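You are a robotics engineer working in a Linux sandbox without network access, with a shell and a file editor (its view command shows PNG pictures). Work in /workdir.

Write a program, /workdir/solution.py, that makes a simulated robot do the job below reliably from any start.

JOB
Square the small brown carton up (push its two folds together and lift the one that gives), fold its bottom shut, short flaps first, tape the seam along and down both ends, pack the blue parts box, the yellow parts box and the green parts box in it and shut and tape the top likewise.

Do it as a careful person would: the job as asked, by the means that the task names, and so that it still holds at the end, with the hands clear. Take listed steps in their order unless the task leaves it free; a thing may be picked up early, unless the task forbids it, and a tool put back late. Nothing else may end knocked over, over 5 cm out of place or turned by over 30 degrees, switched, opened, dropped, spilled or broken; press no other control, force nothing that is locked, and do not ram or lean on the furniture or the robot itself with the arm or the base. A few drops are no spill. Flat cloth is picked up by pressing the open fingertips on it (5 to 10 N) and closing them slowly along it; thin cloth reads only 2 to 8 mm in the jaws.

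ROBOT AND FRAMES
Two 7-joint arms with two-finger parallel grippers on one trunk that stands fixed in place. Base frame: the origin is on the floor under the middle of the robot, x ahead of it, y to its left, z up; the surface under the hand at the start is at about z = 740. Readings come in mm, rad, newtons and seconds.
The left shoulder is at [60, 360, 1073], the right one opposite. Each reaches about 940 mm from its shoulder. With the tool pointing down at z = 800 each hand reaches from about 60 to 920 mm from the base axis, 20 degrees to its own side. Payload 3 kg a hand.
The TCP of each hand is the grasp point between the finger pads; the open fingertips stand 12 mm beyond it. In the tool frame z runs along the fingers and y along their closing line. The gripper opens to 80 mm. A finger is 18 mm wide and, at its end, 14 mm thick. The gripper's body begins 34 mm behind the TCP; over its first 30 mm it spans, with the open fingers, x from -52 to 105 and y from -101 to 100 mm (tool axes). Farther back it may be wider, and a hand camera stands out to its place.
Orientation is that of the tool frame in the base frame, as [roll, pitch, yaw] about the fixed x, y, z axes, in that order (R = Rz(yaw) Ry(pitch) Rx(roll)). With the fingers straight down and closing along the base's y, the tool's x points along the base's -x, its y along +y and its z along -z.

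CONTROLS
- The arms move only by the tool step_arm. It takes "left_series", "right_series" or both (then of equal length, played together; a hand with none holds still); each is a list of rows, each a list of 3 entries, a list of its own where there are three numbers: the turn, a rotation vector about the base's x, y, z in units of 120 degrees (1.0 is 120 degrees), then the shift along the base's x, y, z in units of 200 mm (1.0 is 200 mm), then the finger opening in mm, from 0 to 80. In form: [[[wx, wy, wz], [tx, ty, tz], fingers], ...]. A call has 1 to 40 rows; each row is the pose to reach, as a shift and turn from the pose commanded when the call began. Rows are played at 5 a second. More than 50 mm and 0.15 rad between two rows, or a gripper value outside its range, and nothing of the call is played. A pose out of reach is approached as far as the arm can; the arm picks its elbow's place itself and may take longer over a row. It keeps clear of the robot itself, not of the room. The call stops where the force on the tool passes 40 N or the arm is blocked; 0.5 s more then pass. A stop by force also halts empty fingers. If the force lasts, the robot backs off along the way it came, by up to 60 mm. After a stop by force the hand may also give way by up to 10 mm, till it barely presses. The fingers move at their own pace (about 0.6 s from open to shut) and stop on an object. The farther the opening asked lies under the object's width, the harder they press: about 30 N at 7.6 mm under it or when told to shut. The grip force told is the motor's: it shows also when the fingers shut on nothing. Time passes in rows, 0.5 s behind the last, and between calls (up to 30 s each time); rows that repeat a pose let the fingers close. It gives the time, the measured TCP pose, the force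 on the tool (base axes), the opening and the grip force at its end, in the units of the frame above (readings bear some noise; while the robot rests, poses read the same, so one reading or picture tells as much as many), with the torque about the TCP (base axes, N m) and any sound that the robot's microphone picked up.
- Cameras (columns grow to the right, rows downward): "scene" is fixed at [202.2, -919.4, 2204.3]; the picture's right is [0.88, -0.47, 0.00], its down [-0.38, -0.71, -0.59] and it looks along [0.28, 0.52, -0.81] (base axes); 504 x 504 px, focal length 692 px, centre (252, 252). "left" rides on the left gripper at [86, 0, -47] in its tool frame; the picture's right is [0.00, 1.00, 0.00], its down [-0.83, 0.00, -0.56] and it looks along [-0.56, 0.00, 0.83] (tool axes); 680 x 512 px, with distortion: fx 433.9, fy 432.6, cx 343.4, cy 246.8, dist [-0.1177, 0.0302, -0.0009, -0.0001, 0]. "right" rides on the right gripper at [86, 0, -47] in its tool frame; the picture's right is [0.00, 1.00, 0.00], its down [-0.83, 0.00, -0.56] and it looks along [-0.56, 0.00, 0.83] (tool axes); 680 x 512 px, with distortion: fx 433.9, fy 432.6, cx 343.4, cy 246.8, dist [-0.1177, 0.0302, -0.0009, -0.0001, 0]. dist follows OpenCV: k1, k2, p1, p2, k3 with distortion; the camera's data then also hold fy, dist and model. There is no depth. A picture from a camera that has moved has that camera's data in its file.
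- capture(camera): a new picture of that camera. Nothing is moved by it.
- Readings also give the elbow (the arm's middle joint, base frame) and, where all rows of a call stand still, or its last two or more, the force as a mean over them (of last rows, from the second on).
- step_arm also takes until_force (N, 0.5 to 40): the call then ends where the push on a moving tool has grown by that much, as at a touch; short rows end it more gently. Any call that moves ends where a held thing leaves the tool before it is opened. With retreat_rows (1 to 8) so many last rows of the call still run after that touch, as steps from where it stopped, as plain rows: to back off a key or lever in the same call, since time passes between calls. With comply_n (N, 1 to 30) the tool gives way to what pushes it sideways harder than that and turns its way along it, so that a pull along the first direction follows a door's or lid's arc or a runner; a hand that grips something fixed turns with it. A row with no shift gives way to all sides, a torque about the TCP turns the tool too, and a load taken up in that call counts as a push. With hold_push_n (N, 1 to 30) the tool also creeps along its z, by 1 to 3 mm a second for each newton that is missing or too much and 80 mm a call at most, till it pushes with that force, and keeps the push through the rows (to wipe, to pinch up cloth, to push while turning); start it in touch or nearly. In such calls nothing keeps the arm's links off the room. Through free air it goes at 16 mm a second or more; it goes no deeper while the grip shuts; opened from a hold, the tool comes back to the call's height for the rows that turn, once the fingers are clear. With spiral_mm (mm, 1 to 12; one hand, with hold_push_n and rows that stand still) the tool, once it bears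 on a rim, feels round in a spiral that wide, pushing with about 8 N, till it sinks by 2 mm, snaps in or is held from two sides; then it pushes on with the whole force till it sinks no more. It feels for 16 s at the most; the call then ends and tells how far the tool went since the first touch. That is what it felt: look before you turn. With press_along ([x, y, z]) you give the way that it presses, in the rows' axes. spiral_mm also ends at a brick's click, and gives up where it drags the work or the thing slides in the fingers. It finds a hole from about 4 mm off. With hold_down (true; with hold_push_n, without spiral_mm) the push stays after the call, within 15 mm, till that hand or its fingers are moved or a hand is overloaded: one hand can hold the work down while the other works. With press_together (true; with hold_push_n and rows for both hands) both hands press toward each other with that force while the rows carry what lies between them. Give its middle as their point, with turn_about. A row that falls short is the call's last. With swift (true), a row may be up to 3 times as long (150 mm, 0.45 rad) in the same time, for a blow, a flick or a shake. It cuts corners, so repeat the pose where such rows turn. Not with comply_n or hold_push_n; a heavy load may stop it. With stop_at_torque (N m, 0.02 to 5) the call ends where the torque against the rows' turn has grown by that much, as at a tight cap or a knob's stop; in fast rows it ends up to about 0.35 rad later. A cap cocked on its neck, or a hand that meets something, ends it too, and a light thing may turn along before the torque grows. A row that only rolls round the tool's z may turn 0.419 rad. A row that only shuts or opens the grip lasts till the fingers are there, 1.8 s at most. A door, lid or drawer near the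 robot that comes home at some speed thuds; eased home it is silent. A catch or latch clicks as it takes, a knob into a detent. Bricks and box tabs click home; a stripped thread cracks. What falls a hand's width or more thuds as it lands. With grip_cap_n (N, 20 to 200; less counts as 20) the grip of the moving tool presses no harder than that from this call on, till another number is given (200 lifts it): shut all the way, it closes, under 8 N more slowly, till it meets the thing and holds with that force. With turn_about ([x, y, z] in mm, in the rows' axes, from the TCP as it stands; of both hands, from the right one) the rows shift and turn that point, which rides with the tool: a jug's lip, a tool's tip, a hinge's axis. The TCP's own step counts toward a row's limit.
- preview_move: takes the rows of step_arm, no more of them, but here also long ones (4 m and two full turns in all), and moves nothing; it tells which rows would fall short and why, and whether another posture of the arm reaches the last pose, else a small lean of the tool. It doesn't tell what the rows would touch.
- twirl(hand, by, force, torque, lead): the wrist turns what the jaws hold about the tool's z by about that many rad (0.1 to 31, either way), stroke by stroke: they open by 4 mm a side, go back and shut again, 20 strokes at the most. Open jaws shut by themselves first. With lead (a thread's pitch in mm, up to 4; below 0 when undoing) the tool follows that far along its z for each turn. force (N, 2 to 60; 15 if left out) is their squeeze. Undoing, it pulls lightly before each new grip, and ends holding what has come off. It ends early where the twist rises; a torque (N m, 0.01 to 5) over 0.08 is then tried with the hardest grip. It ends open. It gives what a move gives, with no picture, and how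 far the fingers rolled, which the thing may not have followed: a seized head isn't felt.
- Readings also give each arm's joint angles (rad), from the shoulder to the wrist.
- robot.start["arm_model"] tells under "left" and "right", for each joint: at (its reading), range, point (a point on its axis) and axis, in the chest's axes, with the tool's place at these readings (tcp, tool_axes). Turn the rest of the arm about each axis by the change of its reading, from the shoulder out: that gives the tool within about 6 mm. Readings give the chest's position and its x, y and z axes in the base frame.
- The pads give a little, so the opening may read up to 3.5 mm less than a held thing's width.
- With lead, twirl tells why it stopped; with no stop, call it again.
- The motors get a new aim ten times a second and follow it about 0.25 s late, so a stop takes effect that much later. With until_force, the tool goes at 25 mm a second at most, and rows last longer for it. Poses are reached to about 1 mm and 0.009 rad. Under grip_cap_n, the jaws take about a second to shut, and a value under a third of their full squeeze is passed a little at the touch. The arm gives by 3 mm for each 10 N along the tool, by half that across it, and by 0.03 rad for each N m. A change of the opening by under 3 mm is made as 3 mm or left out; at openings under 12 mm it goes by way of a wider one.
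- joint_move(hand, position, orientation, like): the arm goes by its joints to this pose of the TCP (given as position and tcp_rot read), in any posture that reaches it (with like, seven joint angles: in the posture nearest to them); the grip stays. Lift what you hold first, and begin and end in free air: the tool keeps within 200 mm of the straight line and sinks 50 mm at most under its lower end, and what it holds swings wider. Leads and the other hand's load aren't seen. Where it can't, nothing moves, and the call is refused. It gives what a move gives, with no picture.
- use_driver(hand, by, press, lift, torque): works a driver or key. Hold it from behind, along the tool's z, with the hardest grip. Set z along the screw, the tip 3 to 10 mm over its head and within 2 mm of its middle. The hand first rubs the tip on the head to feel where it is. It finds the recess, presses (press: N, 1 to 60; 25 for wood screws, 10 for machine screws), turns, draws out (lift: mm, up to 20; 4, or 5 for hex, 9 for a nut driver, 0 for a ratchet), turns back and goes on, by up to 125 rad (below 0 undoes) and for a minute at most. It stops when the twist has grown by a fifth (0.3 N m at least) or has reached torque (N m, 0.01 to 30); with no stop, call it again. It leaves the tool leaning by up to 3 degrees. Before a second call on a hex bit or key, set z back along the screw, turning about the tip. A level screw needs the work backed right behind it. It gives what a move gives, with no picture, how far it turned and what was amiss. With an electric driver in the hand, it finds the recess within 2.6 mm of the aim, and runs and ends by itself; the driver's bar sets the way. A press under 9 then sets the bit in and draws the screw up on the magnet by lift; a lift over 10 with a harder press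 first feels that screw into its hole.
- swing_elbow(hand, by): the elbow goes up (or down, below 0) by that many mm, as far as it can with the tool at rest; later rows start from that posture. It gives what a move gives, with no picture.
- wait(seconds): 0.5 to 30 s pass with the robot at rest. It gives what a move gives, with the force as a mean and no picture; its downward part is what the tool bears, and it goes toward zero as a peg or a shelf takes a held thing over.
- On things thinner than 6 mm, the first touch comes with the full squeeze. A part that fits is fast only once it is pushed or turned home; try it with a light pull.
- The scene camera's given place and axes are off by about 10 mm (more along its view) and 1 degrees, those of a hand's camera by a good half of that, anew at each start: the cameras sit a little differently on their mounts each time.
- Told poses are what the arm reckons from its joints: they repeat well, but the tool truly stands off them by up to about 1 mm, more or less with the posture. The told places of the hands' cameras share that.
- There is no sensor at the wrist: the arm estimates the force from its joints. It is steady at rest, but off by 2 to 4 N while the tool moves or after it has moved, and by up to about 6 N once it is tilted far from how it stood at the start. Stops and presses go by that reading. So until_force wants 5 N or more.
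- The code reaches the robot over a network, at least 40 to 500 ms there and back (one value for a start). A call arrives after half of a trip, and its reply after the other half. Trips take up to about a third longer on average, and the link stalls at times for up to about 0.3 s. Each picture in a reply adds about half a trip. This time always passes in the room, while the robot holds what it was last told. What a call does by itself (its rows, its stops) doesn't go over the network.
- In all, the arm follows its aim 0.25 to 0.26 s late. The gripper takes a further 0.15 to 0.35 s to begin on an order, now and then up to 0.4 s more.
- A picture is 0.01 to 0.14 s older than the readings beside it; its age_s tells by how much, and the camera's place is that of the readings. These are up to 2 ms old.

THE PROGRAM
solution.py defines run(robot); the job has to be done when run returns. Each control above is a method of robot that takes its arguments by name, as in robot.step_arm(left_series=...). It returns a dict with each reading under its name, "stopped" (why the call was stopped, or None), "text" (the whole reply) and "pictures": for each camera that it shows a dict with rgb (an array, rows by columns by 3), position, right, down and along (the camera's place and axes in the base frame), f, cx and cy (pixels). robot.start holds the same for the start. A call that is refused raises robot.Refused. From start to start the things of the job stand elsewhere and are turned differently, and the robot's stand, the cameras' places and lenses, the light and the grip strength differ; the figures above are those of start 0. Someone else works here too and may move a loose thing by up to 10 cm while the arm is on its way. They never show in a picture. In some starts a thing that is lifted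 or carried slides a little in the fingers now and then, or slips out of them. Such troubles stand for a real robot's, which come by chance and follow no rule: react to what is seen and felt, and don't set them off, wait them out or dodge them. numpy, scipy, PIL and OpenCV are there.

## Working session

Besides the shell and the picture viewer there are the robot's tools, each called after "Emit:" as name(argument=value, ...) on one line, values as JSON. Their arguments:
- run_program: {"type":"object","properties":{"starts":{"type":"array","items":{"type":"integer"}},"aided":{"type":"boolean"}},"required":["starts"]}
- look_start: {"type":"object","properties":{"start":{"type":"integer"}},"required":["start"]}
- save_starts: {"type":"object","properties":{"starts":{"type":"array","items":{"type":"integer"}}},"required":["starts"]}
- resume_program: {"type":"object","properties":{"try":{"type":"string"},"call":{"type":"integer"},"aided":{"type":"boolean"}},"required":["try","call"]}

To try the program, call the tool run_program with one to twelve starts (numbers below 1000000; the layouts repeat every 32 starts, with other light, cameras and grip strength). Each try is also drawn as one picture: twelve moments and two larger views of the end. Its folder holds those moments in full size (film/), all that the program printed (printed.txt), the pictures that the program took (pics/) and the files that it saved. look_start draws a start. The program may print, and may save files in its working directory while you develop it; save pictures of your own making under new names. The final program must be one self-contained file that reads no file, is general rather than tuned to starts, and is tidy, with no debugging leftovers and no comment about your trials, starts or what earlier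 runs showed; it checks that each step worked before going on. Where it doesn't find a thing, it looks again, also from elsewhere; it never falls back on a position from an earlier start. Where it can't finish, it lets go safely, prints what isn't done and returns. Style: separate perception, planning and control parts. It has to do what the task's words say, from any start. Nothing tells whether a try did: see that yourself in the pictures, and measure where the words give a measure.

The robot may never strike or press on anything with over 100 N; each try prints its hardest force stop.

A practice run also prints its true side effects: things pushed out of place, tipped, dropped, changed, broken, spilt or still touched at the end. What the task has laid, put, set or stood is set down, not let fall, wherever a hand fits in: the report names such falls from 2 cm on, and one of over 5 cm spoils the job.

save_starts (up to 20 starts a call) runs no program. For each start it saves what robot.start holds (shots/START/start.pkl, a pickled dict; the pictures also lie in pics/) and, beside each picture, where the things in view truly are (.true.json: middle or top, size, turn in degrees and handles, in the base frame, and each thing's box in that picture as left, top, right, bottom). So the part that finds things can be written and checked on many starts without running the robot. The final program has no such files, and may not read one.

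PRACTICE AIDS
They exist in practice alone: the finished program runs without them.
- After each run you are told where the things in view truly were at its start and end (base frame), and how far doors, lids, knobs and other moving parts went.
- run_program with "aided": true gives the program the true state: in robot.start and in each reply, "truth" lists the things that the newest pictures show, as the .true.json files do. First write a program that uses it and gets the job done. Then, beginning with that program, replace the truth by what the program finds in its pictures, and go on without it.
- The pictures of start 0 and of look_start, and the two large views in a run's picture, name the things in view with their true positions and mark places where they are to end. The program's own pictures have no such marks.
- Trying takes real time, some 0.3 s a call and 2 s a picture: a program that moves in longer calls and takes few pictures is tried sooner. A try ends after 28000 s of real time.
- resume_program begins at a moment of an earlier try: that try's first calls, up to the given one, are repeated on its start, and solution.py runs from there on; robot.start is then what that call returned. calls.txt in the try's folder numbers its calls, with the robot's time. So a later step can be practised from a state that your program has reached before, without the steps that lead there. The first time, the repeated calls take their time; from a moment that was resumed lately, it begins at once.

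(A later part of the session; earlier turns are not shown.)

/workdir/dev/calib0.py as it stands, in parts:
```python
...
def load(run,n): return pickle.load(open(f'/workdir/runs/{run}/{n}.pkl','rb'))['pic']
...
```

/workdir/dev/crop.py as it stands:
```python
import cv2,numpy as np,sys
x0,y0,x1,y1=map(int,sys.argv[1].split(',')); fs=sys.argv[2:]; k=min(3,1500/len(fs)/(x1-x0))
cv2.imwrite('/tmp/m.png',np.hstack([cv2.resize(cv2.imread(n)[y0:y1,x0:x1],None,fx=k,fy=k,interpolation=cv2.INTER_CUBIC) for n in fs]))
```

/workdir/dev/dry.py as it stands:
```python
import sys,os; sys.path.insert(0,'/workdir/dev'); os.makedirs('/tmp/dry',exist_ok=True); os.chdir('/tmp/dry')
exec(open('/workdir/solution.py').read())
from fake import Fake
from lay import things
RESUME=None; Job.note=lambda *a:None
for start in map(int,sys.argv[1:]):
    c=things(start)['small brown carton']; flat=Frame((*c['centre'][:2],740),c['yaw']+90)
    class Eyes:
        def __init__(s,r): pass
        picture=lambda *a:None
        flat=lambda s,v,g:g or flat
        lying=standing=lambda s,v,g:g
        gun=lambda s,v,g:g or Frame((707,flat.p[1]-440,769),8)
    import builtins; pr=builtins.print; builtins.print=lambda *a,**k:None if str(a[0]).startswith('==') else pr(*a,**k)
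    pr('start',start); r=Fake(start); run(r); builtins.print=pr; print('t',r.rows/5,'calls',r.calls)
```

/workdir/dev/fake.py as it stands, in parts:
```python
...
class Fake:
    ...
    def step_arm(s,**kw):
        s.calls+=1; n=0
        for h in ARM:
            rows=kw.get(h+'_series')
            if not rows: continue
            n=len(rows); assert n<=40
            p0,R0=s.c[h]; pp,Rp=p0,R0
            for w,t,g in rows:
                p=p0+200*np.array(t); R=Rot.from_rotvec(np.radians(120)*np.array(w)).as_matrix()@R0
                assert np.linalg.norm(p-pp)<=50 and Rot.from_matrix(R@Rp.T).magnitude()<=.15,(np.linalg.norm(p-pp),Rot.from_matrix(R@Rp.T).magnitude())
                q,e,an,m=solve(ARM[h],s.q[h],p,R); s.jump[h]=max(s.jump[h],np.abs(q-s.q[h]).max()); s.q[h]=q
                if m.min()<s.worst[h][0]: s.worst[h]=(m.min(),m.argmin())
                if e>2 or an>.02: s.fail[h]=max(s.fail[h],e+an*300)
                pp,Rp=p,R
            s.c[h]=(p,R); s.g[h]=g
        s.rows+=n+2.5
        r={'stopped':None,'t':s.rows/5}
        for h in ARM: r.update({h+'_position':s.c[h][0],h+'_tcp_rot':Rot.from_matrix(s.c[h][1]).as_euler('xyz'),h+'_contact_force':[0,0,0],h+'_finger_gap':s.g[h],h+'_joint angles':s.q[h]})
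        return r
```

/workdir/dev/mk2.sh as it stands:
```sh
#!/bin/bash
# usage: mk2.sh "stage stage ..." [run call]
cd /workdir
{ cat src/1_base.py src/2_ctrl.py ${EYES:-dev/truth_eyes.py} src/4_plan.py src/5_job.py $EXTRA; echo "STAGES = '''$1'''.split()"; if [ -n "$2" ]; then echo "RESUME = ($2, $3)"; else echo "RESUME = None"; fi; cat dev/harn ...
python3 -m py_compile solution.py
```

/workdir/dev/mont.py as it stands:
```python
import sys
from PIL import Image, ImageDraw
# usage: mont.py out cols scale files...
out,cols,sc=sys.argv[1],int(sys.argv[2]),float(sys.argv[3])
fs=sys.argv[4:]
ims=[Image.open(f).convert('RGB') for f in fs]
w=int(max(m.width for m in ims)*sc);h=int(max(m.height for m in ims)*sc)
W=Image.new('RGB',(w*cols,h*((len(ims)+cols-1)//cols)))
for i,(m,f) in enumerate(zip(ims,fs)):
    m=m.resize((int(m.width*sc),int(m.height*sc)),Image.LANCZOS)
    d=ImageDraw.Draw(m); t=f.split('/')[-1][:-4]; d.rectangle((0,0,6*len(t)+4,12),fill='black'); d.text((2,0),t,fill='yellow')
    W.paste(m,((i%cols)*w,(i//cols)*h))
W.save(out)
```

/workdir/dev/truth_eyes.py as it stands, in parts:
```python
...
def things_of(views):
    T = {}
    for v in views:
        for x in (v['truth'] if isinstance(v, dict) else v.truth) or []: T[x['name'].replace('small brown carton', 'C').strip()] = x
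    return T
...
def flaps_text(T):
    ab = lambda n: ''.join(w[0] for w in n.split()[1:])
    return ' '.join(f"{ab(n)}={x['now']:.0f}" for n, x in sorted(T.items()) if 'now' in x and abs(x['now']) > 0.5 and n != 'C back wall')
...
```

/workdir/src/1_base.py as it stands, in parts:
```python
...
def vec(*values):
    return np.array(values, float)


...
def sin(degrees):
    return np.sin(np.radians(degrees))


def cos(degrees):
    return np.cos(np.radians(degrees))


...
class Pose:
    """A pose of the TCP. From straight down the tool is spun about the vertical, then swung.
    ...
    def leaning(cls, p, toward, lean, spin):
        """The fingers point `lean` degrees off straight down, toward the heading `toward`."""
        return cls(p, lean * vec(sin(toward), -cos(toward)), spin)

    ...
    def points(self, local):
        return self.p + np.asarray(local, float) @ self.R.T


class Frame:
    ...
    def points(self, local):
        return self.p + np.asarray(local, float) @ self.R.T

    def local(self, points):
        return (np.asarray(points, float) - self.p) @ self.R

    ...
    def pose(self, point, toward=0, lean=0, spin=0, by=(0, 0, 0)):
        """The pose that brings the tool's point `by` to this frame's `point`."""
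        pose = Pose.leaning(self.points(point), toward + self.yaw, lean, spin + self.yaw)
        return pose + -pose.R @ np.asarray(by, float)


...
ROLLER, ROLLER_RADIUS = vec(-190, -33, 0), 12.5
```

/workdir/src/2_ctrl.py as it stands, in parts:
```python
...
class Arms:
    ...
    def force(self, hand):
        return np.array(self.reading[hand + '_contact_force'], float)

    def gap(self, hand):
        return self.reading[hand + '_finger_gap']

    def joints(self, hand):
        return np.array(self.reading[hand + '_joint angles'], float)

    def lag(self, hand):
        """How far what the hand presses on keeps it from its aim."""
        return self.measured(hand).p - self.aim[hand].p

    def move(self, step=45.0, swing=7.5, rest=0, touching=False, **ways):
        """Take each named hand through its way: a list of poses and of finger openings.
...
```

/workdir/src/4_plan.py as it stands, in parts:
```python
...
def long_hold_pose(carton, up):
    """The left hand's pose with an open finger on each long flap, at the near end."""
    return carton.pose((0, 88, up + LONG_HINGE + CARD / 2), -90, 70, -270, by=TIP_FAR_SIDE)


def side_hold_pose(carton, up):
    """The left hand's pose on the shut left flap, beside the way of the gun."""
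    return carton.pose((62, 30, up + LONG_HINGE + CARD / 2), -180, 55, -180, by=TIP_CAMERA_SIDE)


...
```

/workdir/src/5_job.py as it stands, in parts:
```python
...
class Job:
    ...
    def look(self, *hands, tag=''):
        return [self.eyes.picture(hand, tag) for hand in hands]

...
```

```bash
cd /workdir; cat runs/039_start10/printed.txt | head -80; ls runs/039_start10
```

```text
== survey @0 t=0
   SEE flat [ 730. -100.  740.] 0.0 lw=2 rw=2
   SEE gun [ 706.8 -544.1  769. ] 5.0 
== draw_near @18 t=20
   SEE flat [ 730. -100.  740.] 0.0 lw=2 rw=2
   SEE flat [639. -99. 740.] 0.0 lw=2 rw=2
== square @25 t=35
   SEE flat [639. -99. 740.] 0.0 lw=2 rw=2
[30] pressed | l lag[ 2.1  7.9 -0.4] F[ 0.2 14.   1.7] g12.2 | r lag[-0.8 -8.8  0.4] F[  1.3 -15.3  -1.8] g30.1
[31] square 15 | l lag[ 1.3  6.3 -0.4] F[ 0.7 12.5 -0.6] g12.2 | r lag[ 0.1 -5.8  0.2] F[  2.6 -11.6  -0.4] g29.8
[32] square 90 | l lag[2.3 4.6 3.6] F[-1.2 11.6  6.1] g12.2 | r lag[ 0.4 -2.7  4.4] F[ 1.5 -4.9  7.8] g29.8
[33] square 89.5 | l lag[1.7 3.3 2.2] F[0.5 6.3 2.3] g12.2 | r lag[ 0.4 -1.3  4.3] F[ 1.1 -0.7  7. ] g30.1
== prop @33 t=53
[35] propped | l lag[-2.8  0.2  0.1] F[-4.1  7.9 -2.2] g0.0 | r lag[ 1.9 -3.3  4.5] F[ 5.3 -6.   7. ] g30.1
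   SEE lying [642. -82. 740.] 0.0 bbf=-1 fbf=-2 lbf=40 lw=84 rw=84
== stand_up @40 t=75
[44] pinched | l lag[-0.3 -0.4 -0.1] F[ 0.8  4.2 -3.3] g3.2 | r lag[0. 0. 0.] F[ 0.   0.1 -0.7] g80.0
[45] aloft | l lag[0. 0. 0.] F[ 0.3 -0.1 -2.2] g3.2 | r lag[-0.2  0.1  0.1] F[ 0.3 -0.5 -0.1] g80.0
[46] set | l lag[ 0.7 -0.2  7.4] F[ 2.4  0.3 10.8] g3.2 | r lag[-0.2  0.   0.1] F[ 0.  -0.2 -0.3] g80.0
== fold_short @48 t=99
   SEE standing [ 677.5 -211.   923. ] 80.3 fbf=-4 ftf=1 lbf=39 lw=82 rw=82
[52] on edge | l lag[ 0.5 -0.7  0.1] F[ 0.4  0.  -0.2] g30.4 | r lag[0.2 0.  5.7] F[0.  0.1 7.1] g0.0
[53] bent | l lag[ 0.6 -0.7  0. ] F[-0.2 -0.2 -0.2] g30.4 | r lag[-0.4  1.1  1.4] F[ 0.  -0.9  2.3] g0.0
   SEE standing [ 684.5 -219.   923. ] 76.7 bbf=-1 fbf=-1 ftf=1 lbf=39 lw=88 rbf=94 rw=88
[58] on edge | l lag[ 0.8 -0.8  0. ] F[1.2 1.3 1.1] g30.4 | r lag[-0.1  0.3 -0.7] F[ 0.7  0.1 -1.4] g0.0
[59] bent | l lag[ 0.6 -0.7  0. ] F[ 1.   0.3 -0.6] g30.4 | r lag[0.6 0.1 1.9] F[0.7 0.1 4.2] g0.0
== fold_long @60 t=134
   SEE standing [ 677.  -213.5  923. ] 76.7 bbf=-1 btf=1 fbf=-1 ftf=1 lbf=92 lw=88 rbf=62 rw=88
[64] shorts held | l lag[ 0.   0.  -0.1] F[ 1.2  1.9 -3.2] g0.0 | r lag[ 0.3 -0.4  1.6] F[0.2 1.6 1.5] g79.4
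[67] long 60 | l lag[-0.9 -1.5  3.2] F[1.5 1.  2.2] g0.0 | r lag[0.1 0.1 0.8] F[1.3 2.3 1. ] g79.7
[69] long 90 | l lag[-0.7 -0.5  1.8] F[1.4 2.3 1.2] g0.0 | r lag[0.1 0.2 0.1] F[ 0.1  1.6 -1.2] g79.7
   SEE standing [ 683.  -220.5  923. ] 76.1 bbf=44 btf=1 fbf=-1 lbf=84 lw=88 rbf=89 rw=88
[75] long 90 | l lag[0.8 0.2 1.4] F[2.2 3.7 0.8] g0.0 | r lag[-0.1 -0.1 -0.1] F[-0.3  1.8 -0.5] g79.7
   SEE standing [ 679.  -231.5  923. ] 76.7 bbf=38 fbf=44 ftf=1 lbf=89 lw=88 rbf=89 rw=88
[80] longs held | l lag[ 0.2 -1.8  8.3] F[ 1.6  2.8 13.7] g80.0 | r lag[-0.4 -0.1  0.1] F[-0.3  2.9 -0.5] g79.7
   SEE standing [ 679.  -232.5  923. ] 76.7 bbf=90 fbf=90 ftf=2 lbf=90 lw=88 rbf=90 rw=88
== take_gun @81 t=183
   SEE gun [ 706.8 -544.1  769. ] 5.0 
[87] gun | l lag[ 0.8 -1.8  8.2] F[ 0.4  1.3 13.3] g80.0 | r lag[0. 0. 0.] F[ 0.1 -1.1 -6.5] g21.8
== tape @87 t=197
[92] roll 0  | l lag[-1.5 -1.   8.1] F[ 2.2 -1.5 12.3] g80.0 | r lag[-0.9 -2.7  0.5] F[ 2.1 -3.5 -4.2] g22.4 roller[  -1.7 -129.2  -56.7]
[93] roll 15 rip | l lag[-1.5 -0.8  8.4] F[ 2.2 -1.3 12.7] g80.0 | r lag[-0.9 -1.7  0.5] F[ 3.1 -2.6 -5.2] g22.4 roller[  -2.1 -127.6  -41.6]
[94] roll 30 rip | l lag[-1.5 -0.7  8.3] F[ 2.2 -1.3 12.7] g80.0 | r lag[-1.1 -2.1 -0. ] F[-0.4 -2.3 -6. ] g22.4 roller[  -2.3 -127.7  -27.1]
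[95] roll 45  | l lag[-1.5 -0.8  8.4] F[ 2.1 -1.2 12.8] g80.0 | r lag[-1.6 -1.9 -0.4] F[ 2.  -1.9 -6.3] g22.4 roller[  -2.8 -127.3  -12.5]
[96] roll 62  | l lag[-1.5 -0.7  8.4] F[ 2.  -1.3 12.8] g80.0 | r lag[-0.7 -1.7 -0.3] F[ 2.  -1.1 -5.7] g22.4 roller[  -2.2 -126.6    4.7]
[97] roll 84 rip | l lag[-1.4 -0.7  8.1] F[ 2.3 -1.4 12.5] g80.0 | r lag[ 0.1 -0.2 -0.5] F[ 1.7  0.5 -5.2] g22.4 roller[  -0.9 -124.9   12.7]
[98] roll 94  | l lag[-1.5 -0.8  8. ] F[ 2.5 -0.9 12.5] g80.0 | r lag[-0.2 -1.6  1.8] F[ 1.9 -4.3 -1.4] g22.7 roller[  -0.2 -120.    14.6]
[99] roll 104  | l lag[-1.4 -0.7  8. ] F[ 2.3 -0.8 12.6] g80.0 | r lag[ 0.1 -2.1  1.7] F[ 1.6 -3.5 -2.2] g23.7 roller[   0.6 -111.    14.6]
[100] roll 114  | l lag[-1.4 -0.7  8. ] F[ 2.4 -0.8 12.6] g80.0 | r lag[-0.1 -2.   2.2] F[ 2.4 -3.  -3. ] g24.6 roller[   0.3 -101.6   15.1]
[101] roll 124  | l lag[-1.3 -0.7  8. ] F[ 3.4 -1.6 12.3] g80.0 | r lag[ 0.3 -2.   2.4] F[ 3.9 -3.  -2.3] g25.6 roller[ -0.  -90.7  15.5]
[102] roll 164 rip | l lag[-1.2 -0.6  8. ] F[ 2.9 -1.4 12.4] g80.0 | r lag[ 0.7 -0.4  4.9] F[1.5 1.2 4.9] g26.6 roller[  1.6 -45.3  18.4]
[103] roll 214 rip, rip, rip | l lag[-1.2 -0.6  8. ] F[ 2.8 -0.8 12.1] g80.0 | r lag[ 1.3 -0.7  4. ] F[1.8 0.1 3.2] g25.3 roller[ 1.2  5.3 17.6]
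[109] roll 284 rip, rip, rip, rip | l lag[ 1.5 -1.9  7.4] F[-3.8  2.  15.8] g80.0 | r lag[ 0.3 -0.6  0.5] F[2.  0.8 0.3] g23.7 roller[ 0.5 79.4 13.6]
[110] roll 328 rip, rip, rip | l lag[ 1.5 -1.9  7.4] F[-3.7  1.9 15.7] g80.0 | r lag[ 0.2 -0.2  0.7] F[0.8 2.1 0.4] g23.4 roller[ -0.5 125.   12.7]
[111] roll 350  | l lag[ 1.5 -1.9  7.4] F[-3.3  1.7 15.7] g80.0 | r lag[ 0.2 -0.2  0.6] F[1.4 3.4 2.5] g23.0 roller[ -0.3 125.1  10.9]
[112] roll 365  | l lag[ 1.5 -1.9  7.3] F[-3.5  2.5 15.5] g80.0 | r lag[ 0.6 -0.4  1.2] F[1.9 1.7 3.9] g24.6 roller[  0.5 123.3  -1.8]
[113] roll 380 rip | l lag[ 1.5 -1.8  7.3] F[-3.3  2.  15.4] g80.0 | r lag[ 0.4 -0.3  1.8] F[1.7 3.1 4.5] g26.2 roller[  0.5 122.5 -15.4]
[114] roll 395  | l lag[ 1.5 -1.8  7.3] F[-3.3  2.  15.6] g80.0 | r lag[ 1.  -0.3  2. ] F[2.1 2.8 5.2] g28.2 roller[  0.9 121.6 -29.2]
[115] roll 412 rip | l lag[ 1.5 -1.8  7.3] F[-3.2  1.9 15.4] g80.0 | r lag[ 0.7 -0.2  2.6] F[2.7 2.  5.6] g30.7 roller[  0.7 120.6 -44.5]
[117] tilt 10 rip | l lag[ 1.4 -1.7  7.3] F[-3.1  1.9 14.9] g80.0 | r lag[ 1.4 -0.3  3.2] F[1.9 3.3 8.4] g32.3 roller[  1.5 119.5 -45.4]
[118] tilt 20 rip | l lag[ 1.5 -1.7  7.3] F[-2.9  1.1 14.9] g80.0 | r lag[ 0.9 -0.6  4.3] F[ 3.8  3.3 10.6] g34.6 roller[  1.7 115.  -45.3]
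[119] tilt 25  | l lag[ 1.4 -1.7  7.3] F[-4.   1.2 14.3] g80.0 | r lag[ 1.  -0.7  4.7] F[3.3 0.7 9.8] g36.2 roller[  1.6 113.  -46. ]
[120] tilt 30 rip | l lag[ 1.5 -1.5  7.3] F[-3.7  1.4 14.3] g80.0 | r lag[ 0.8 -1.   6.7] F[ 2.4  3.9 15.7] g37.8 roller[  1.4 110.5 -45. ]
[121] clear 10 rip | l lag[ 1.3 -1.7  7.3] F[-3.5  1.6 14.6] g80.0 | r lag[ 0.1 -2.   3.1] F[1.5 0.2 7.7] g37.8 roller[  0.1 135.4 -51.5]
== end @122 t=282
calls.txt
film
film.png
pics
printed.txt
solution.py
state.pkl
v002_survey_l.pkl
v002_survey_l.png
v003_survey_r.pkl
v003_survey_r.png
v005_survey_l.pkl
v005_survey_l.png
v006_survey_r.pkl
v006_survey_r.png
v008_survey_l.pkl
v008_survey_l.png
v009_survey_r.pkl
v009_survey_r.png
v011_survey_l.pkl
v011_survey_l.png
v012_survey_r.pkl
v012_survey_r.png
v014_survey_l.pkl
v014_survey_l.png
v015_survey_r.pkl
v015_survey_r.png
v017_survey_l.pkl
v017_survey_l.png
v018_survey_r.pkl
v018_survey_r.png
v020_flat_r.pkl
v020_flat_r.png
v025_flat_r.pkl
v025_flat_r.png
v027_flat_l.pkl
v027_flat_l.png
v028_flat_r.pkl
v028_flat_r.png
v039_lying_l.pkl
v039_lying_l.png
v040_lying_r.pkl
v040_lying_r.png
v042_lying_l.pkl
v042_lying_l.png
v050_open_r.pkl
v050_open_r.png
v056_open_r.pkl
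v056_open_r.png
v062_shorts_r.pkl
v062_shorts_r.png
v072_long1_r.pkl
v072_long1_r.png
v077_long2_l.pkl
v077_long2_l.png
v078_long2_r.pkl
v078_long2_r.png
v081_shut_r.pkl
v081_shut_r.png
v083_gun_r.pkl
v083_gun_r.png
v086_gripped_r.pkl
v086_gripped_r.png
v089_tape_l.pkl
v089_tape_l.png
v090_tape_r.pkl
v090_tape_r.png
v091_tape_s.pkl
v091_tape_s.png
v104_tape_l.pkl
v104_tape_l.png
v105_tape_s.pkl
v105_tape_s.png
v116_tape_s.pkl
v116_tape_s.png
v122_tape_s.pkl
v122_tape_s.png
```

View /workdir/runs/039_start10/film.png

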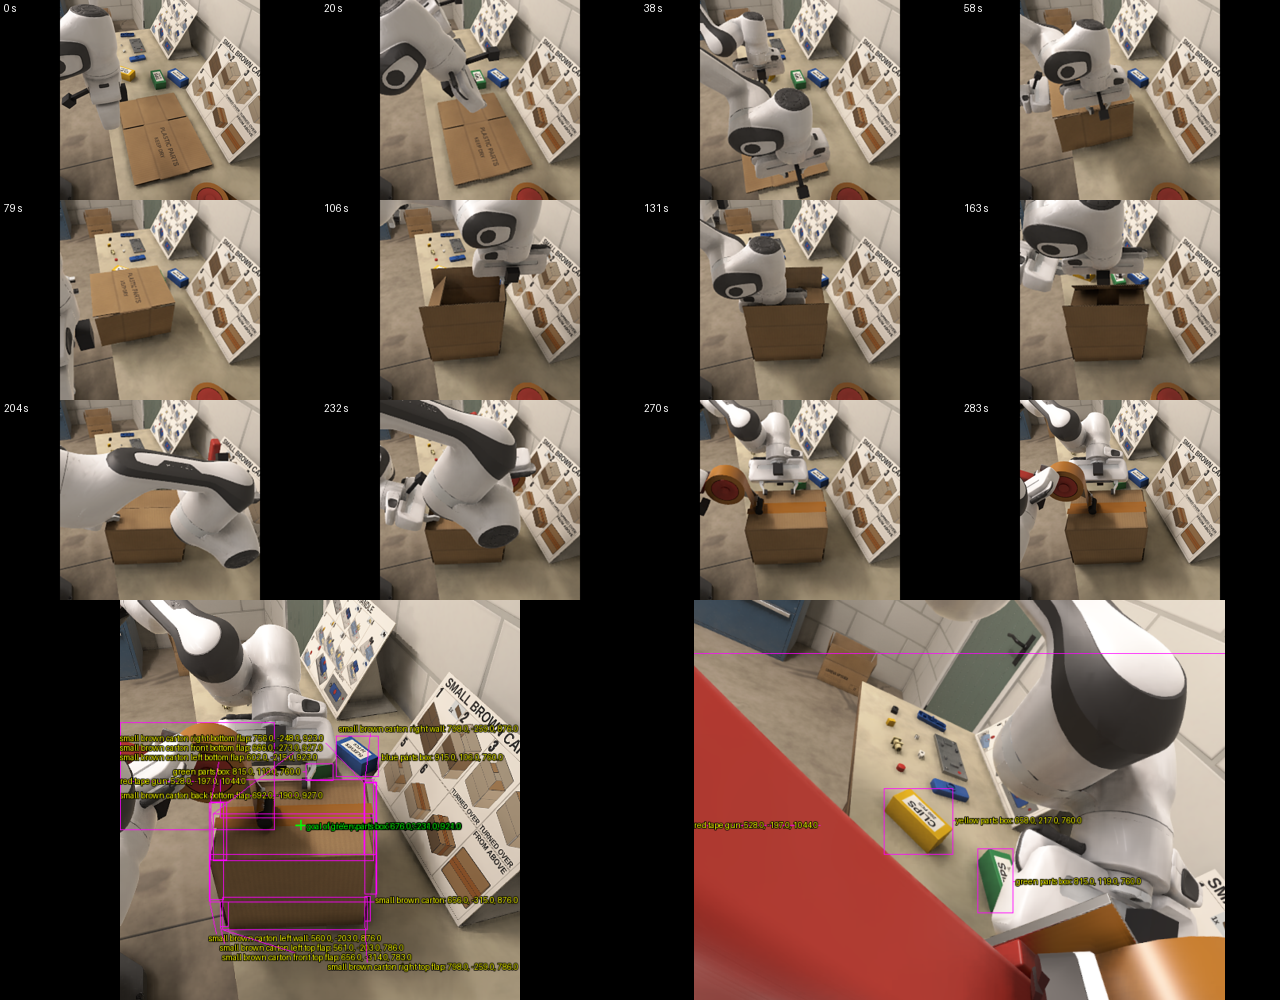

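```bash
cd /workdir/runs/039_start10; python3 ../../dev/mont.py /tmp/m.png 3 0.8 v083_gun_r.png v086_gripped_r.png v089_tape_l.png v090_tape_r.png v104_tape_l.png v116_tape_s.png; sed -n 86,125p calls.txt | cut -c1-200
```

```text
86 193.3 s capture
87 196.8 s step_arm
88 204.5 s step_arm
89 204.7 s capture
90 205.1 s capture
91 205.4 s capture
92 208.3 s step_arm
93 210.6 s step_arm
94 212.9 s step_arm
95 215.3 s step_arm
96 217.6 s step_arm
97 220.3 s step_arm
98 222.2 s step_arm
99 224.2 s step_arm
100 226.1 s step_arm
101 228.0 s step_arm
102 231.9 s step_arm
103 236.7 s step_arm
104 236.9 s capture
105 237.2 s capture
106 239.1 s step_arm
107 244.4 s step_arm
108 246.3 s step_arm
109 254.7 s step_arm
110 259.0 s step_arm
111 263.3 s step_arm
112 265.6 s step_arm
113 268.0 s step_arm
114 270.3 s step_arm
115 272.6 s step_arm
116 272.8 s capture
117 275.1 s step_arm
118 277.2 s step_arm
119 278.7 s step_arm
120 280.3 s step_arm
121 282.2 s step_arm
122 282.4 s capture
```

View /tmp/m.png

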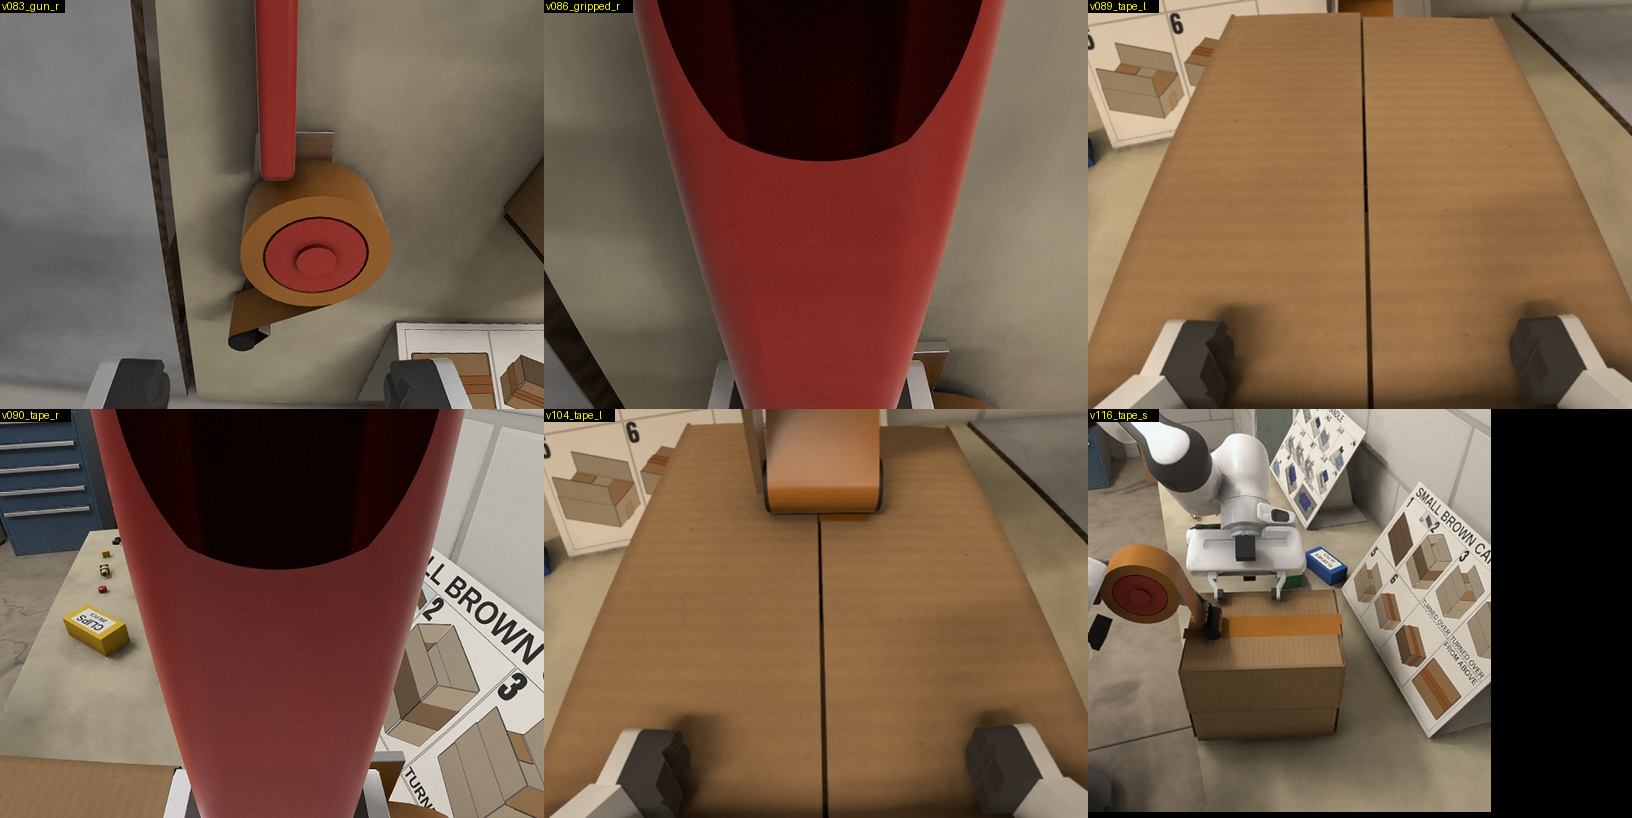

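```bash
cd /workdir/runs/039_start10; python3 - <<'E'
import pickle,glob,numpy as np
np.set_printoptions(precision=1,suppress=True)
for f in ['v083_gun_r','v086_gripped_r','v089_tape_l','v090_tape_r','v091_tape_s','v104_tape_l','v116_tape_s','v122_tape_s']:
    d=pickle.load(open(f+'.pkl','rb'))
    for x in d['truth']:
        if 'gun' in x['name'] or 'tape' in x['name']: print(f,x)
E
python3 ../../dev/crop.py 80,150,380,360 v116_tape_s.png v122_tape_s.png
```

```text
v083_gun_r {'name': 'red tape gun', 'centre': [754.0, -523.0, 769.0], 'size': [307.0, 125.0, 58.0], 'yaw': 5.0, 'tilt': 0, 'foot_top_z': [740.0, 798.0], 'handles': [[662.0, -548.0, 769.0]]}
v086_gripped_r {'name': 'red tape gun', 'centre': [755.0, -523.0, 769.0], 'size': [307.0, 125.0, 58.0], 'yaw': 5.0, 'tilt': 0, 'foot_top_z': [740.0, 798.0], 'handles': [[663.0, -548.0, 769.0]]}
v089_tape_l {'name': 'red tape gun', 'centre': [875.0, -280.0, 1008.0], 'size': [307.0, 125.0, 58.0], 'yaw': -32.0, 'tilt': 89, 'foot_top_z': [852.0, 1163.0], 'handles': [[855.0, -274.0, 1100.0]]}
v090_tape_r {'name': 'red tape gun', 'centre': [875.0, -280.0, 1008.0], 'size': [307.0, 125.0, 58.0], 'yaw': -32.0, 'tilt': 89, 'foot_top_z': [852.0, 1164.0], 'handles': [[855.0, -274.0, 1100.0]]}
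v091_tape_s {'name': 'red tape gun', 'centre': [875.0, -280.0, 1008.0], 'size': [307.0, 125.0, 58.0], 'yaw': -32.0, 'tilt': 89, 'foot_top_z': [852.0, 1164.0], 'handles': [[855.0, -274.0, 1100.0]]}
v104_tape_l {'name': 'red tape gun', 'centre': [705.0, -238.0, 1091.0], 'size': [307.0, 125.0, 58.0], 'yaw': -14.0, 'tilt': 90, 'foot_top_z': [925.0, 1256.0], 'handles': [[657.0, -226.0, 1172.0]]}
v116_tape_s {'name': 'red tape gun', 'centre': [476.0, -184.0, 1016.0], 'size': [307.0, 125.0, 58.0], 'yaw': -13.0, 'tilt': 90, 'foot_top_z': [926.0, 1106.0], 'handles': [[383.0, -162.0, 1017.0]]}
v122_tape_s {'name': 'red tape gun', 'centre': [528.0, -197.0, 1044.0], 'size': [307.0, 125.0, 58.0], 'yaw': -13.0, 'tilt': 90, 'foot_top_z': [924.0, 1163.0], 'handles': [[437.0, -176.0, 1065.0]]}
```

View /tmp/m.png

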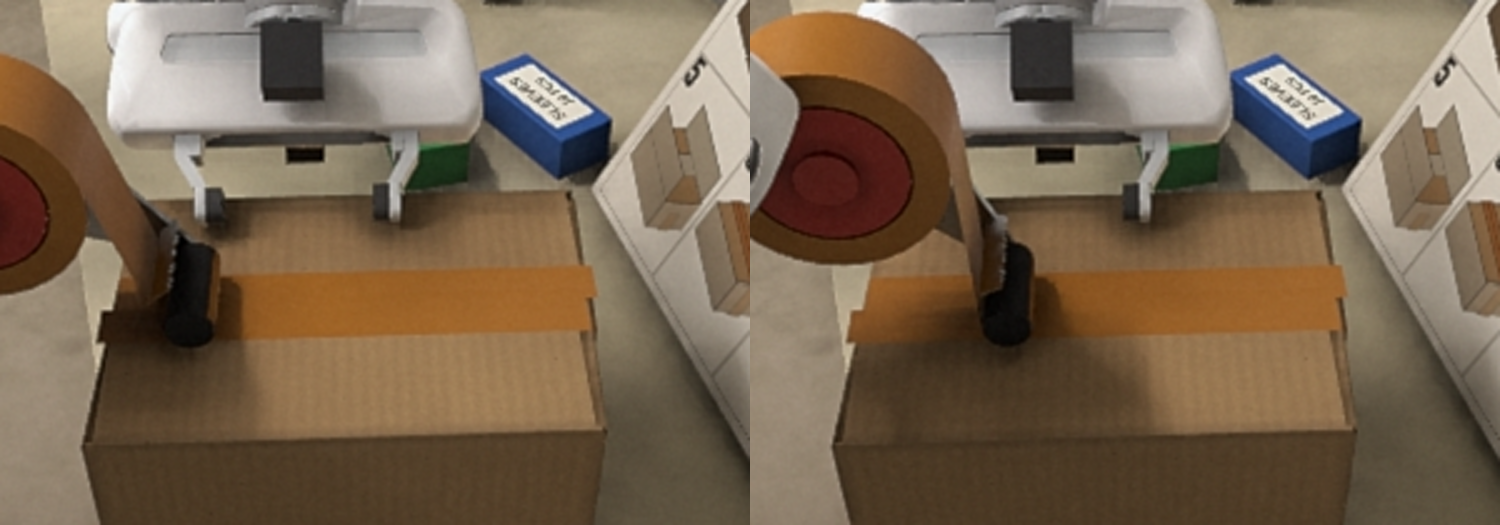

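```bash
cd /workdir; cat > dev/x1.py <<'E'

def gun_pose(carton, along, up, handle):
    return carton.pose((0, along, up), 0, 90, -90 - handle, by=ROLLER)
def gun_way(carton, marks, step=6):
    way = []
    for a, b in zip(marks, marks[1:]):
        a, b = vec(*a), vec(*b)
        count = int(np.ceil(max(np.linalg.norm((b - a)[:2]) / step, abs(b[2] - a[2]) / 4, 1e-6)))
        way += [gun_pose(carton, *(a + (b - a) * (k + 1) / count)) for k in range(count)]
    return way
def roll(self, *marks, step=6):
    arms, carton = self.arms, self.carton
    arms.sounds = ''
    arms.move(right=gun_way(carton, [self.mark, *marks], step), rest=1, touching=True); self.mark = marks[-1]
    print(f"[{arms.robot.n}] {marks[-1]} lag{arms.lag('right') @ carton.R} F{arms.force('right') @ carton.R} M{np.round(np.array(arms.reading['right_moment']) @ carton.R * 100)} g{arms.gap('right'):.1f} j4={arms.joints('right')[3]:.2f} {arms.sounds}")
def twist(self, cam='scene'):
    T = things_of(self.look(cam, tag='tape'))
    if 'red tape gun' in T:
        g = T['red tape gun']; d = self.carton.local(g['handles'][0]) - self.carton.local(g['centre'])
        h = np.degrees(np.arctan2(d[2], d[1])) + 10.2; p = self.carton.local(g['handles'][0])
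        print(f'      true h={h:.1f} roller', p + vec(0, -235 * cos(h) + 33 * sin(h), -235 * sin(h) - 33 * cos(h)), flaps_text(T))
def tape1(self):
    arms, carton = self.arms, self.carton
    self.mark = (-156, -66, 88); start = gun_pose(carton, *self.mark)
    arms.move(right=[Pose.leaning((680, -420, 1120), 80, 60, -55), start + 130 * Z, start], step=25, swing=5, rest=1)
    self.roll(self.mark); self.twist()
    self.roll((-124, -66, 88), step=4); self.twist()
    self.roll((-124, -40, 88), step=4)
    self.roll((-124, -12, 88), step=4); self.twist()
    self.roll((-139, -3, 88), (-137, 14, 90), (-128, 22, 94), (-112, 22, 100), step=4); self.twist()
    self.roll((-112, 13, 100), step=3); self.twist()
    self.roll((-60, 13, 100))
    self.roll((0, 13, 100)); self.twist('left')
def tape2(self):
    arms, carton = self.arms, self.carton
    arms.move(left=long_hold_pose(carton, 30) + 30 * carton.R[:, 1], step=10, touching=True)
    arms.move(left=[Pose.leaning(carton.points((170, 130, 110)), 0, 25, -150), side_hold_pose(carton, 70), side_hold_pose(carton, 15)])
    arms.move(left=side_hold_pose(carton, -8), step=5, rest=1, touching=True)
    self.roll((60, 13, 100))
    self.roll((122, 13, 100)); self.twist()
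def tape3(self):
    self.roll((132, 21, 95), (146, 18, 80), (148, 10, 25)); self.twist()
    self.roll((146, -8, 22), (128, -10, 22), step=4); self.twist()
    self.roll((128, -35, 22), step=4)
    self.roll((128, -66, 22), step=4); self.twist()
def tape4(self):
    for h in (35, 45, 55, 62, 68):
        self.roll((130, -66, h))
    self.twist()
    for y in (145, 160, 180, 200, 220, 240, 260):
        self.roll((y, -66, 68))
        if 'snap' in self.arms.sounds: break
    self.twist()
for f in (roll, twist, tape1, tape2, tape3, tape4): setattr(Job, f.__name__, f)
E
EXTRA=dev/x1.py dev/mk2.sh "survey draw_near square prop stand_up fold_short fold_long take_gun tape1 tape2 tape3 tape4" 39 87
sed -i "s/RESUME=None; Job.note=lambda \*a:None/RESUME=None; Job.note=Job.twist=lambda *a:None/; s/startswith('==')/startswith(('==','['))/" dev/dry.py
sed -i "s/h+'_contact_force':\[0,0,0\],/h+'_contact_force':[0,0,0],h+'_moment':[0,0,0],/" dev/fake.py; python3 dev/dry.py 10 | tail -5
```

```text
tape1          r: m0.60@j4 dq0.10  [-0.3, 0.5, 0.2, 1.7, 1.5, 1.4, 1.1]
tape2          l: m0.54@j2 dq0.20  [-0.2, 1.2, 1.1, 1.5, -0.1, 0.6, -1.4] r: m0.83@j4 dq0.03  [-0.3, 0.1, 0.3, 2.2, 1.6, 1.5, 1.0]
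tape3          r: m0.05@j4 dq0.10  [-0.3, -0.0, 0.3, 2.9, 1.7, 1.5, -0.9]
tape4          r: m0.07@j4 dq0.09  [-0.3, -0.4, 0.3, 3.0, 1.8, 1.6, 0.2]
t 235.9 calls 89
```

Emit:
resume_program(try="runs/039_start10", call=87, aided=true)

```text
start 10: the program ran to its end; ended at 271 s after 39 calls; force stops 0; side effects: pc carton back bottom is still touched; pc gun is still touched; picture: runs/040_start10/film.png
truly, at the start (base frame, mm): small brown carton middle [730.0, -100.0, 742.0], turned -90.0 degrees; blue parts box middle [915.0, 106.0, 760.0], turned 109.0 degrees; small brown carton inside top [685.0, -100.0, 828.0], turned -90.0 degrees; yellow parts box middle [658.0, 217.0, 760.0], turned 137.0 degrees; green parts box middle [815.0, 119.0, 760.0], turned 89.0 degrees; small brown carton back bottom flap middle [636.0, -270.0, 752.0], turned to 0.0 degrees (shut 90.0, open 0.0); small brown carton right bottom flap middle [640.0, -305.0, 745.0], turned to -0.0 degrees (shut 90.0, open 0.0); small brown carton back wall middle [730.0, -270.0, 752.0], turned to 178.0 degrees (shut 90.0, open 0.0); small brown carton right wall middle [730.0, -305.0, 745.0], turned to 2.0 degrees (shut 90.0, open 0.0); small brown carton front bottom flap middle [636.0, -100.0, 742.0], turned to 0.0 degrees (shut 90.0, open 0.0); small brown carton left bottom flap middle [640.0, -65.0, 749.0], turned to 0.0 degrees (shut 90.0, open 0.0); red button middle [640.0, 380.0, 746.0], turned -90.0 degrees; small brown carton back top flap middle [824.0, -270.0, 752.0], turned to 0.0 degrees (shut 90.0, open 0.0); small brown carton right top flap middle [820.0, -305.0, 745.0], turned to -0.0 degrees (shut 90.0, open 0.0); cream shaft socket middle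 [633.0, 459.0, 750.0], turned -80.0 degrees; small brown carton left wall middle [730.0, -65.0, 749.0], turned to 2.0 degrees (shut 90.0, open 0.0)
truly, at the end (base frame, mm): small brown carton middle [699.0, -321.0, 876.0], turned -8.0 degrees; blue parts box middle [915.0, 106.0, 760.0], turned 109.0 degrees; small brown carton inside top [711.0, -236.0, 921.0], turned -8.0 degrees; green parts box middle [815.0, 119.0, 760.0], turned 89.0 degrees; small brown carton back bottom flap middle [724.0, -193.0, 927.0], turned to 90.2 degrees (shut 90.0, open 0.0); small brown carton left bottom flap middle [637.0, -226.0, 923.0], turned to 89.9 degrees (shut 90.0, open 0.0); red tape gun middle [479.0, -185.0, 1005.0], turned -13.0 degrees; small brown carton back wall middle [730.0, -151.0, 876.0], turned to 92.3 degrees (shut 90.0, open 0.0); small brown carton left wall middle [594.0, -218.0, 876.0], turned to 87.7 degrees (shut 90.0, open 0.0); small brown carton front bottom flap middle [705.0, -279.0, 927.0], turned to 90.2 degrees (shut 90.0, open 0.0); small brown carton right bottom flap middle [793.0, -246.0, 923.0], turned to 89.9 degrees (shut 90.0, open 0.0); small brown carton left top flap middle [594.0, -218.0, 786.0], turned to 0.0 degrees (shut 90.0, open 0.0); small brown carton right wall middle [835.0, -254.0, 876.0], turned to 87.7 degrees (shut 90.0, open 0.0); small brown carton front top flap middle [699.0, -321.0, 783.0], turned to 0.9 degrees (shut 90.0, open 0.0); small brown carton right top flap middle [835.0, -254.0, 787.0], turned to -0.0 degrees (shut 90.0, open 0.0); leaflet middle [1024.0, -185.0, 873.0], turned -90.0 degrees
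truly, parts that move: small brown carton back bottom flap turns from 90 (shut) to 0 (open) degrees: 0 at the start, -2.9 to 90.3 on the way, 90.2 at the end; small brown carton right bottom flap turns from 90 (shut) to 0 (open) degrees: -0 at the start, -0 to 119.1 on the way, 89.9 at the end; small brown carton back wall turns from 90 (shut) to 0 (open) degrees: 178 at the start, 87.2 to 178 on the way, 92.3 at the end; small brown carton right wall turns from 90 (shut) to 0 (open) degrees: 2 at the start, 2 to 92.8 on the way, 87.7 at the end; small brown carton front bottom flap turns from 90 (shut) to 0 (open) degrees: 0 at the start, -3.6 to 90.3 on the way, 90.2 at the end; small brown carton left bottom flap turns from 90 (shut) to 0 (open) degrees: 0 at the start, 0 to 117.8 on the way, 89.9 at the end; small brown carton back top flap turns from 90 (shut) to 0 (open) degrees: 0 at the start, -0.4 to 2.1 on the way, -0.1 at the end; small brown carton right top flap turns from 90 (shut) to 0 (open) degrees: -0 at the start, -0 to -0 on the way, -0 at the end
f=90 ftf=2 lbf=90 lw=88 rbf=90 rw=88
[98] (-112, 13, 100) lag[ 0.3 -0.   5.1] F[-0.1  0.5  6.4] M[66. 23. -8.] g21.8 j4=1.15 snap, rip
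      true h=100.9 roller [  -0.6 -109.2   17.5] bbf=90 fbf=90 ftf=2 lbf=90 lw=88 rbf=90 rw=88
[100] (-60, 13, 100) lag[ 0.2 -0.3  5.2] F[ 2.9 -0.2  7.7] M[ 69.  20. -14.] g21.8 j4=1.46 rip, rip
[101] (0, 13, 100) lag[ 1.3 -0.7  5. ] F[2.8 0.4 5.1] M[ 70. -23. -22.] g21.8 j4=1.74 rip
      true h=100.8 roller [ 0.8  1.6 16.3] bbf=90 fbf=90 ftf=2 lbf=90 lw=88 rbf=90 rw=88
== tape2 @102 t=226
[106] (60, 13, 100) lag[ 0.5 -0.9  4.6] F[2.7 0.3 6.8] M[ 77.  13. -24.] g22.1 j4=1.98 rip, rip
[107] (122, 13, 100) lag[0.5 0.1 0.3] F[ 2.3  4.  -3.1] M[ 76.   3. -18.] g22.1 j4=2.20 rip
      true h=102.0 roller [  0.6 128.4  13.9] bbf=90 fbf=90 ftf=2 lbf=90 lw=88 rbf=90 rw=88
== tape3 @108 t=242
[109] (148, 10, 25) lag[-0.3 -0.4 -1. ] F[ 1.6  1.6 -5.4] M[40.  9. -8.] g21.8 j4=2.98 
      true h=24.9 roller [ -0.2 145.9   9.2] bbf=90 fbf=90 ftf=2 lbf=90 lw=88 rbf=90 rw=88
[111] (128, -10, 22) lag[-0.1  0.9 -1.1] F[ 2.3  5.7 -4.9] M[ 78.  27. -10.] g22.1 j4=2.92 rip
      true h=23.0 roller [ -0.3 129.4 -14.1] bbf=90 fbf=90 ftf=1 lbf=90 lw=88 rbf=90 rw=88
[113] (128, -35, 22) lag[ 0.7  1.  -0.9] F[ 2.1  5.2 -4.9] M[ 71.  11. -18.] g22.1 j4=2.90 rip
[114] (128, -66, 22) lag[ 0.3  0.8 -1.1] F[ 4.   5.2 -5. ] M[75. 10.  5.] g22.1 j4=2.87 
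      true h=23.0 roller [ -0.3 129.4 -70.1] bbf=90 fbf=90 ftf=1 lbf=90 lw=88 rbf=90 rw=88
== tape4 @115 t=256
[116] (130, -66, 35) lag[-0.2  0.  -0.7] F[ 2.3  2.9 -4. ] M[ 42.  35. -26.] g22.1 j4=2.83 
[117] (130, -66, 45) lag[ 0.5  0.2 -0.5] F[ 2.  4. -6.] M[ 65.  10. -35.] g22.1 j4=2.77 
[118] (130, -66, 55) lag[1.  1.9 0.1] F[ 1.9  7.4 -3.4] M[66.  6.  2.] g22.1 j4=2.69 
[119] (130, -66, 62) lag[0.9 2.  0.8] F[ 0.9  9.7 -0.9] M[ 69.  21. -21.] g22.1 j4=2.63 
[120] (130, -66, 68) lag[0.8 1.6 1.5] F[1.  8.2 0. ] M[ 60.  19. -30.] g22.1 j4=2.57 
      true h=68.1 roller [  0.1 131.  -66.3] bbf=90 fbf=90 ftf=1 lbf=90 lw=88 rbf=90 rw=88
[122] (145, -66, 68) lag[-0.1 -0.2 -0.4] F[ 1.6  0.4 -5.5] M[28. -3. -2.] g22.1 j4=2.62 
[123] (160, -66, 68) lag[ 0.4 -0.2 -0.3] F[ 2.7  1.6 -6.4] M[ 22.   2. -21.] g22.1 j4=2.66 
[124] (180, -66, 68) lag[-0.2 -0.2  0.1] F[ 1.3  2.6 -5. ] M[ 34.   4. -25.] g22.1 j4=2.72 
[125] (200, -66, 68) lag[ 0.4 -1.  -0.3] F[ 1.7  1.7 -4.7] M[ 24.  19. -15.] g22.1 j4=2.78 snap
      true h=68.1 roller [ -0.5 198.7 -68.3] bbf=90 fbf=90 ftf=1 lbf=90 lw=88 rbf=90 rw=88
== end @126 t=270
```

```bash
cd /workdir/runs/040_start10; head -16 printed.txt; ls v*.png | tr '\n' ' '; python3 ../../dev/mont.py /tmp/m.png 4 0.9 v099_tape_s.png v102_tape_l.png v108_tape_s.png v110_tape_s.png v112_tape_s.png v115_tape_s.png v121_tape_s.png v126_tape_s.png
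```

```text
== tape1 @87 t=197
[89] (-156, -66, 88) lag[ 0.2 -0.1 -0.9] F[ 2.3  1.  -4.7] M[ 26.  25. -12.] g21.8 j4=1.13 
      true h=87.8 roller [  -0.7 -156.9  -68.1] bbf=90 fbf=90 ftf=2 lbf=90 lw=88 rbf=90
[91] (-124, -66, 88) lag[-1.2 -1.5 -0.3] F[ 3.3 -5.2 -5.3] M[-74.  -6.   2.] g22.4 j4=1.34 
      true h=84.6 roller [  -1.5 -136.6  -69.1] bbf=90 fbf=90 ftf=2 lbf=90 lw=88 rbf=90
[93] (-124, -40, 88) lag[-1.4 -1.7 -0.2] F[ 1.7 -2.6 -5.7] M[-60.  13. -22.] g22.4 j4=1.33 rip
[94] (-124, -12, 88) lag[-1.3 -2.   0.1] F[ 0.3 -1.5 -5.3] M[-46.  14. -33.] g22.4 j4=1.33 
      true h=85.3 roller [  -2.3 -135.   -14.9] bbf=90 fbf=90 ftf=2 lbf=90 lw=88 rbf=90 rw=88
[96] (-112, 22, 100) lag[ 0.2 -0.4 -0.5] F[ 0.4  1.  -4.9] M[14. 24.  5.] g21.8 j4=1.15 
      true h=99.6 roller [  -0.8 -113.4   18.8] bbf=90 fbf=90 ftf=2 lbf=90 lw=88 rbf=90 rw=88
[98] (-112, 13, 100) lag[ 0.3 -0.   5.1] F[-0.1  0.5  6.4] M[66. 23. -8.] g21.8 j4=1.15 snap, rip
      true h=100.9 roller [  -0.6 -109.2   17.5] bbf=90 fbf=90 ftf=2 lbf=90 lw=88 rbf=90 rw=88
[100] (-60, 13, 100) lag[ 0.2 -0.3  5.2] F[ 2.9 -0.2  7.7] M[ 69.  20. -14.] g21.8 j4=1.46 rip, rip
[101] (0, 13, 100) lag[ 1.3 -0.7  5. ] F[2.8 0.4 5.1] M[ 70. -23. -22.] g21.8 j4=1.74 rip
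      true h=100.8 roller [ 0.8  1.6 16.3] bbf=90 fbf=90 ftf=2 lbf=90 lw=88 rbf=90 rw=88
== tape2 @102 t=226
v090_tape_s.png v092_tape_s.png v095_tape_s.png v097_tape_s.png v099_tape_s.png v102_tape_l.png v108_tape_s.png v110_tape_s.png v112_tape_s.png v115_tape_s.png v121_tape_s.png v126_tape_s.png 
```

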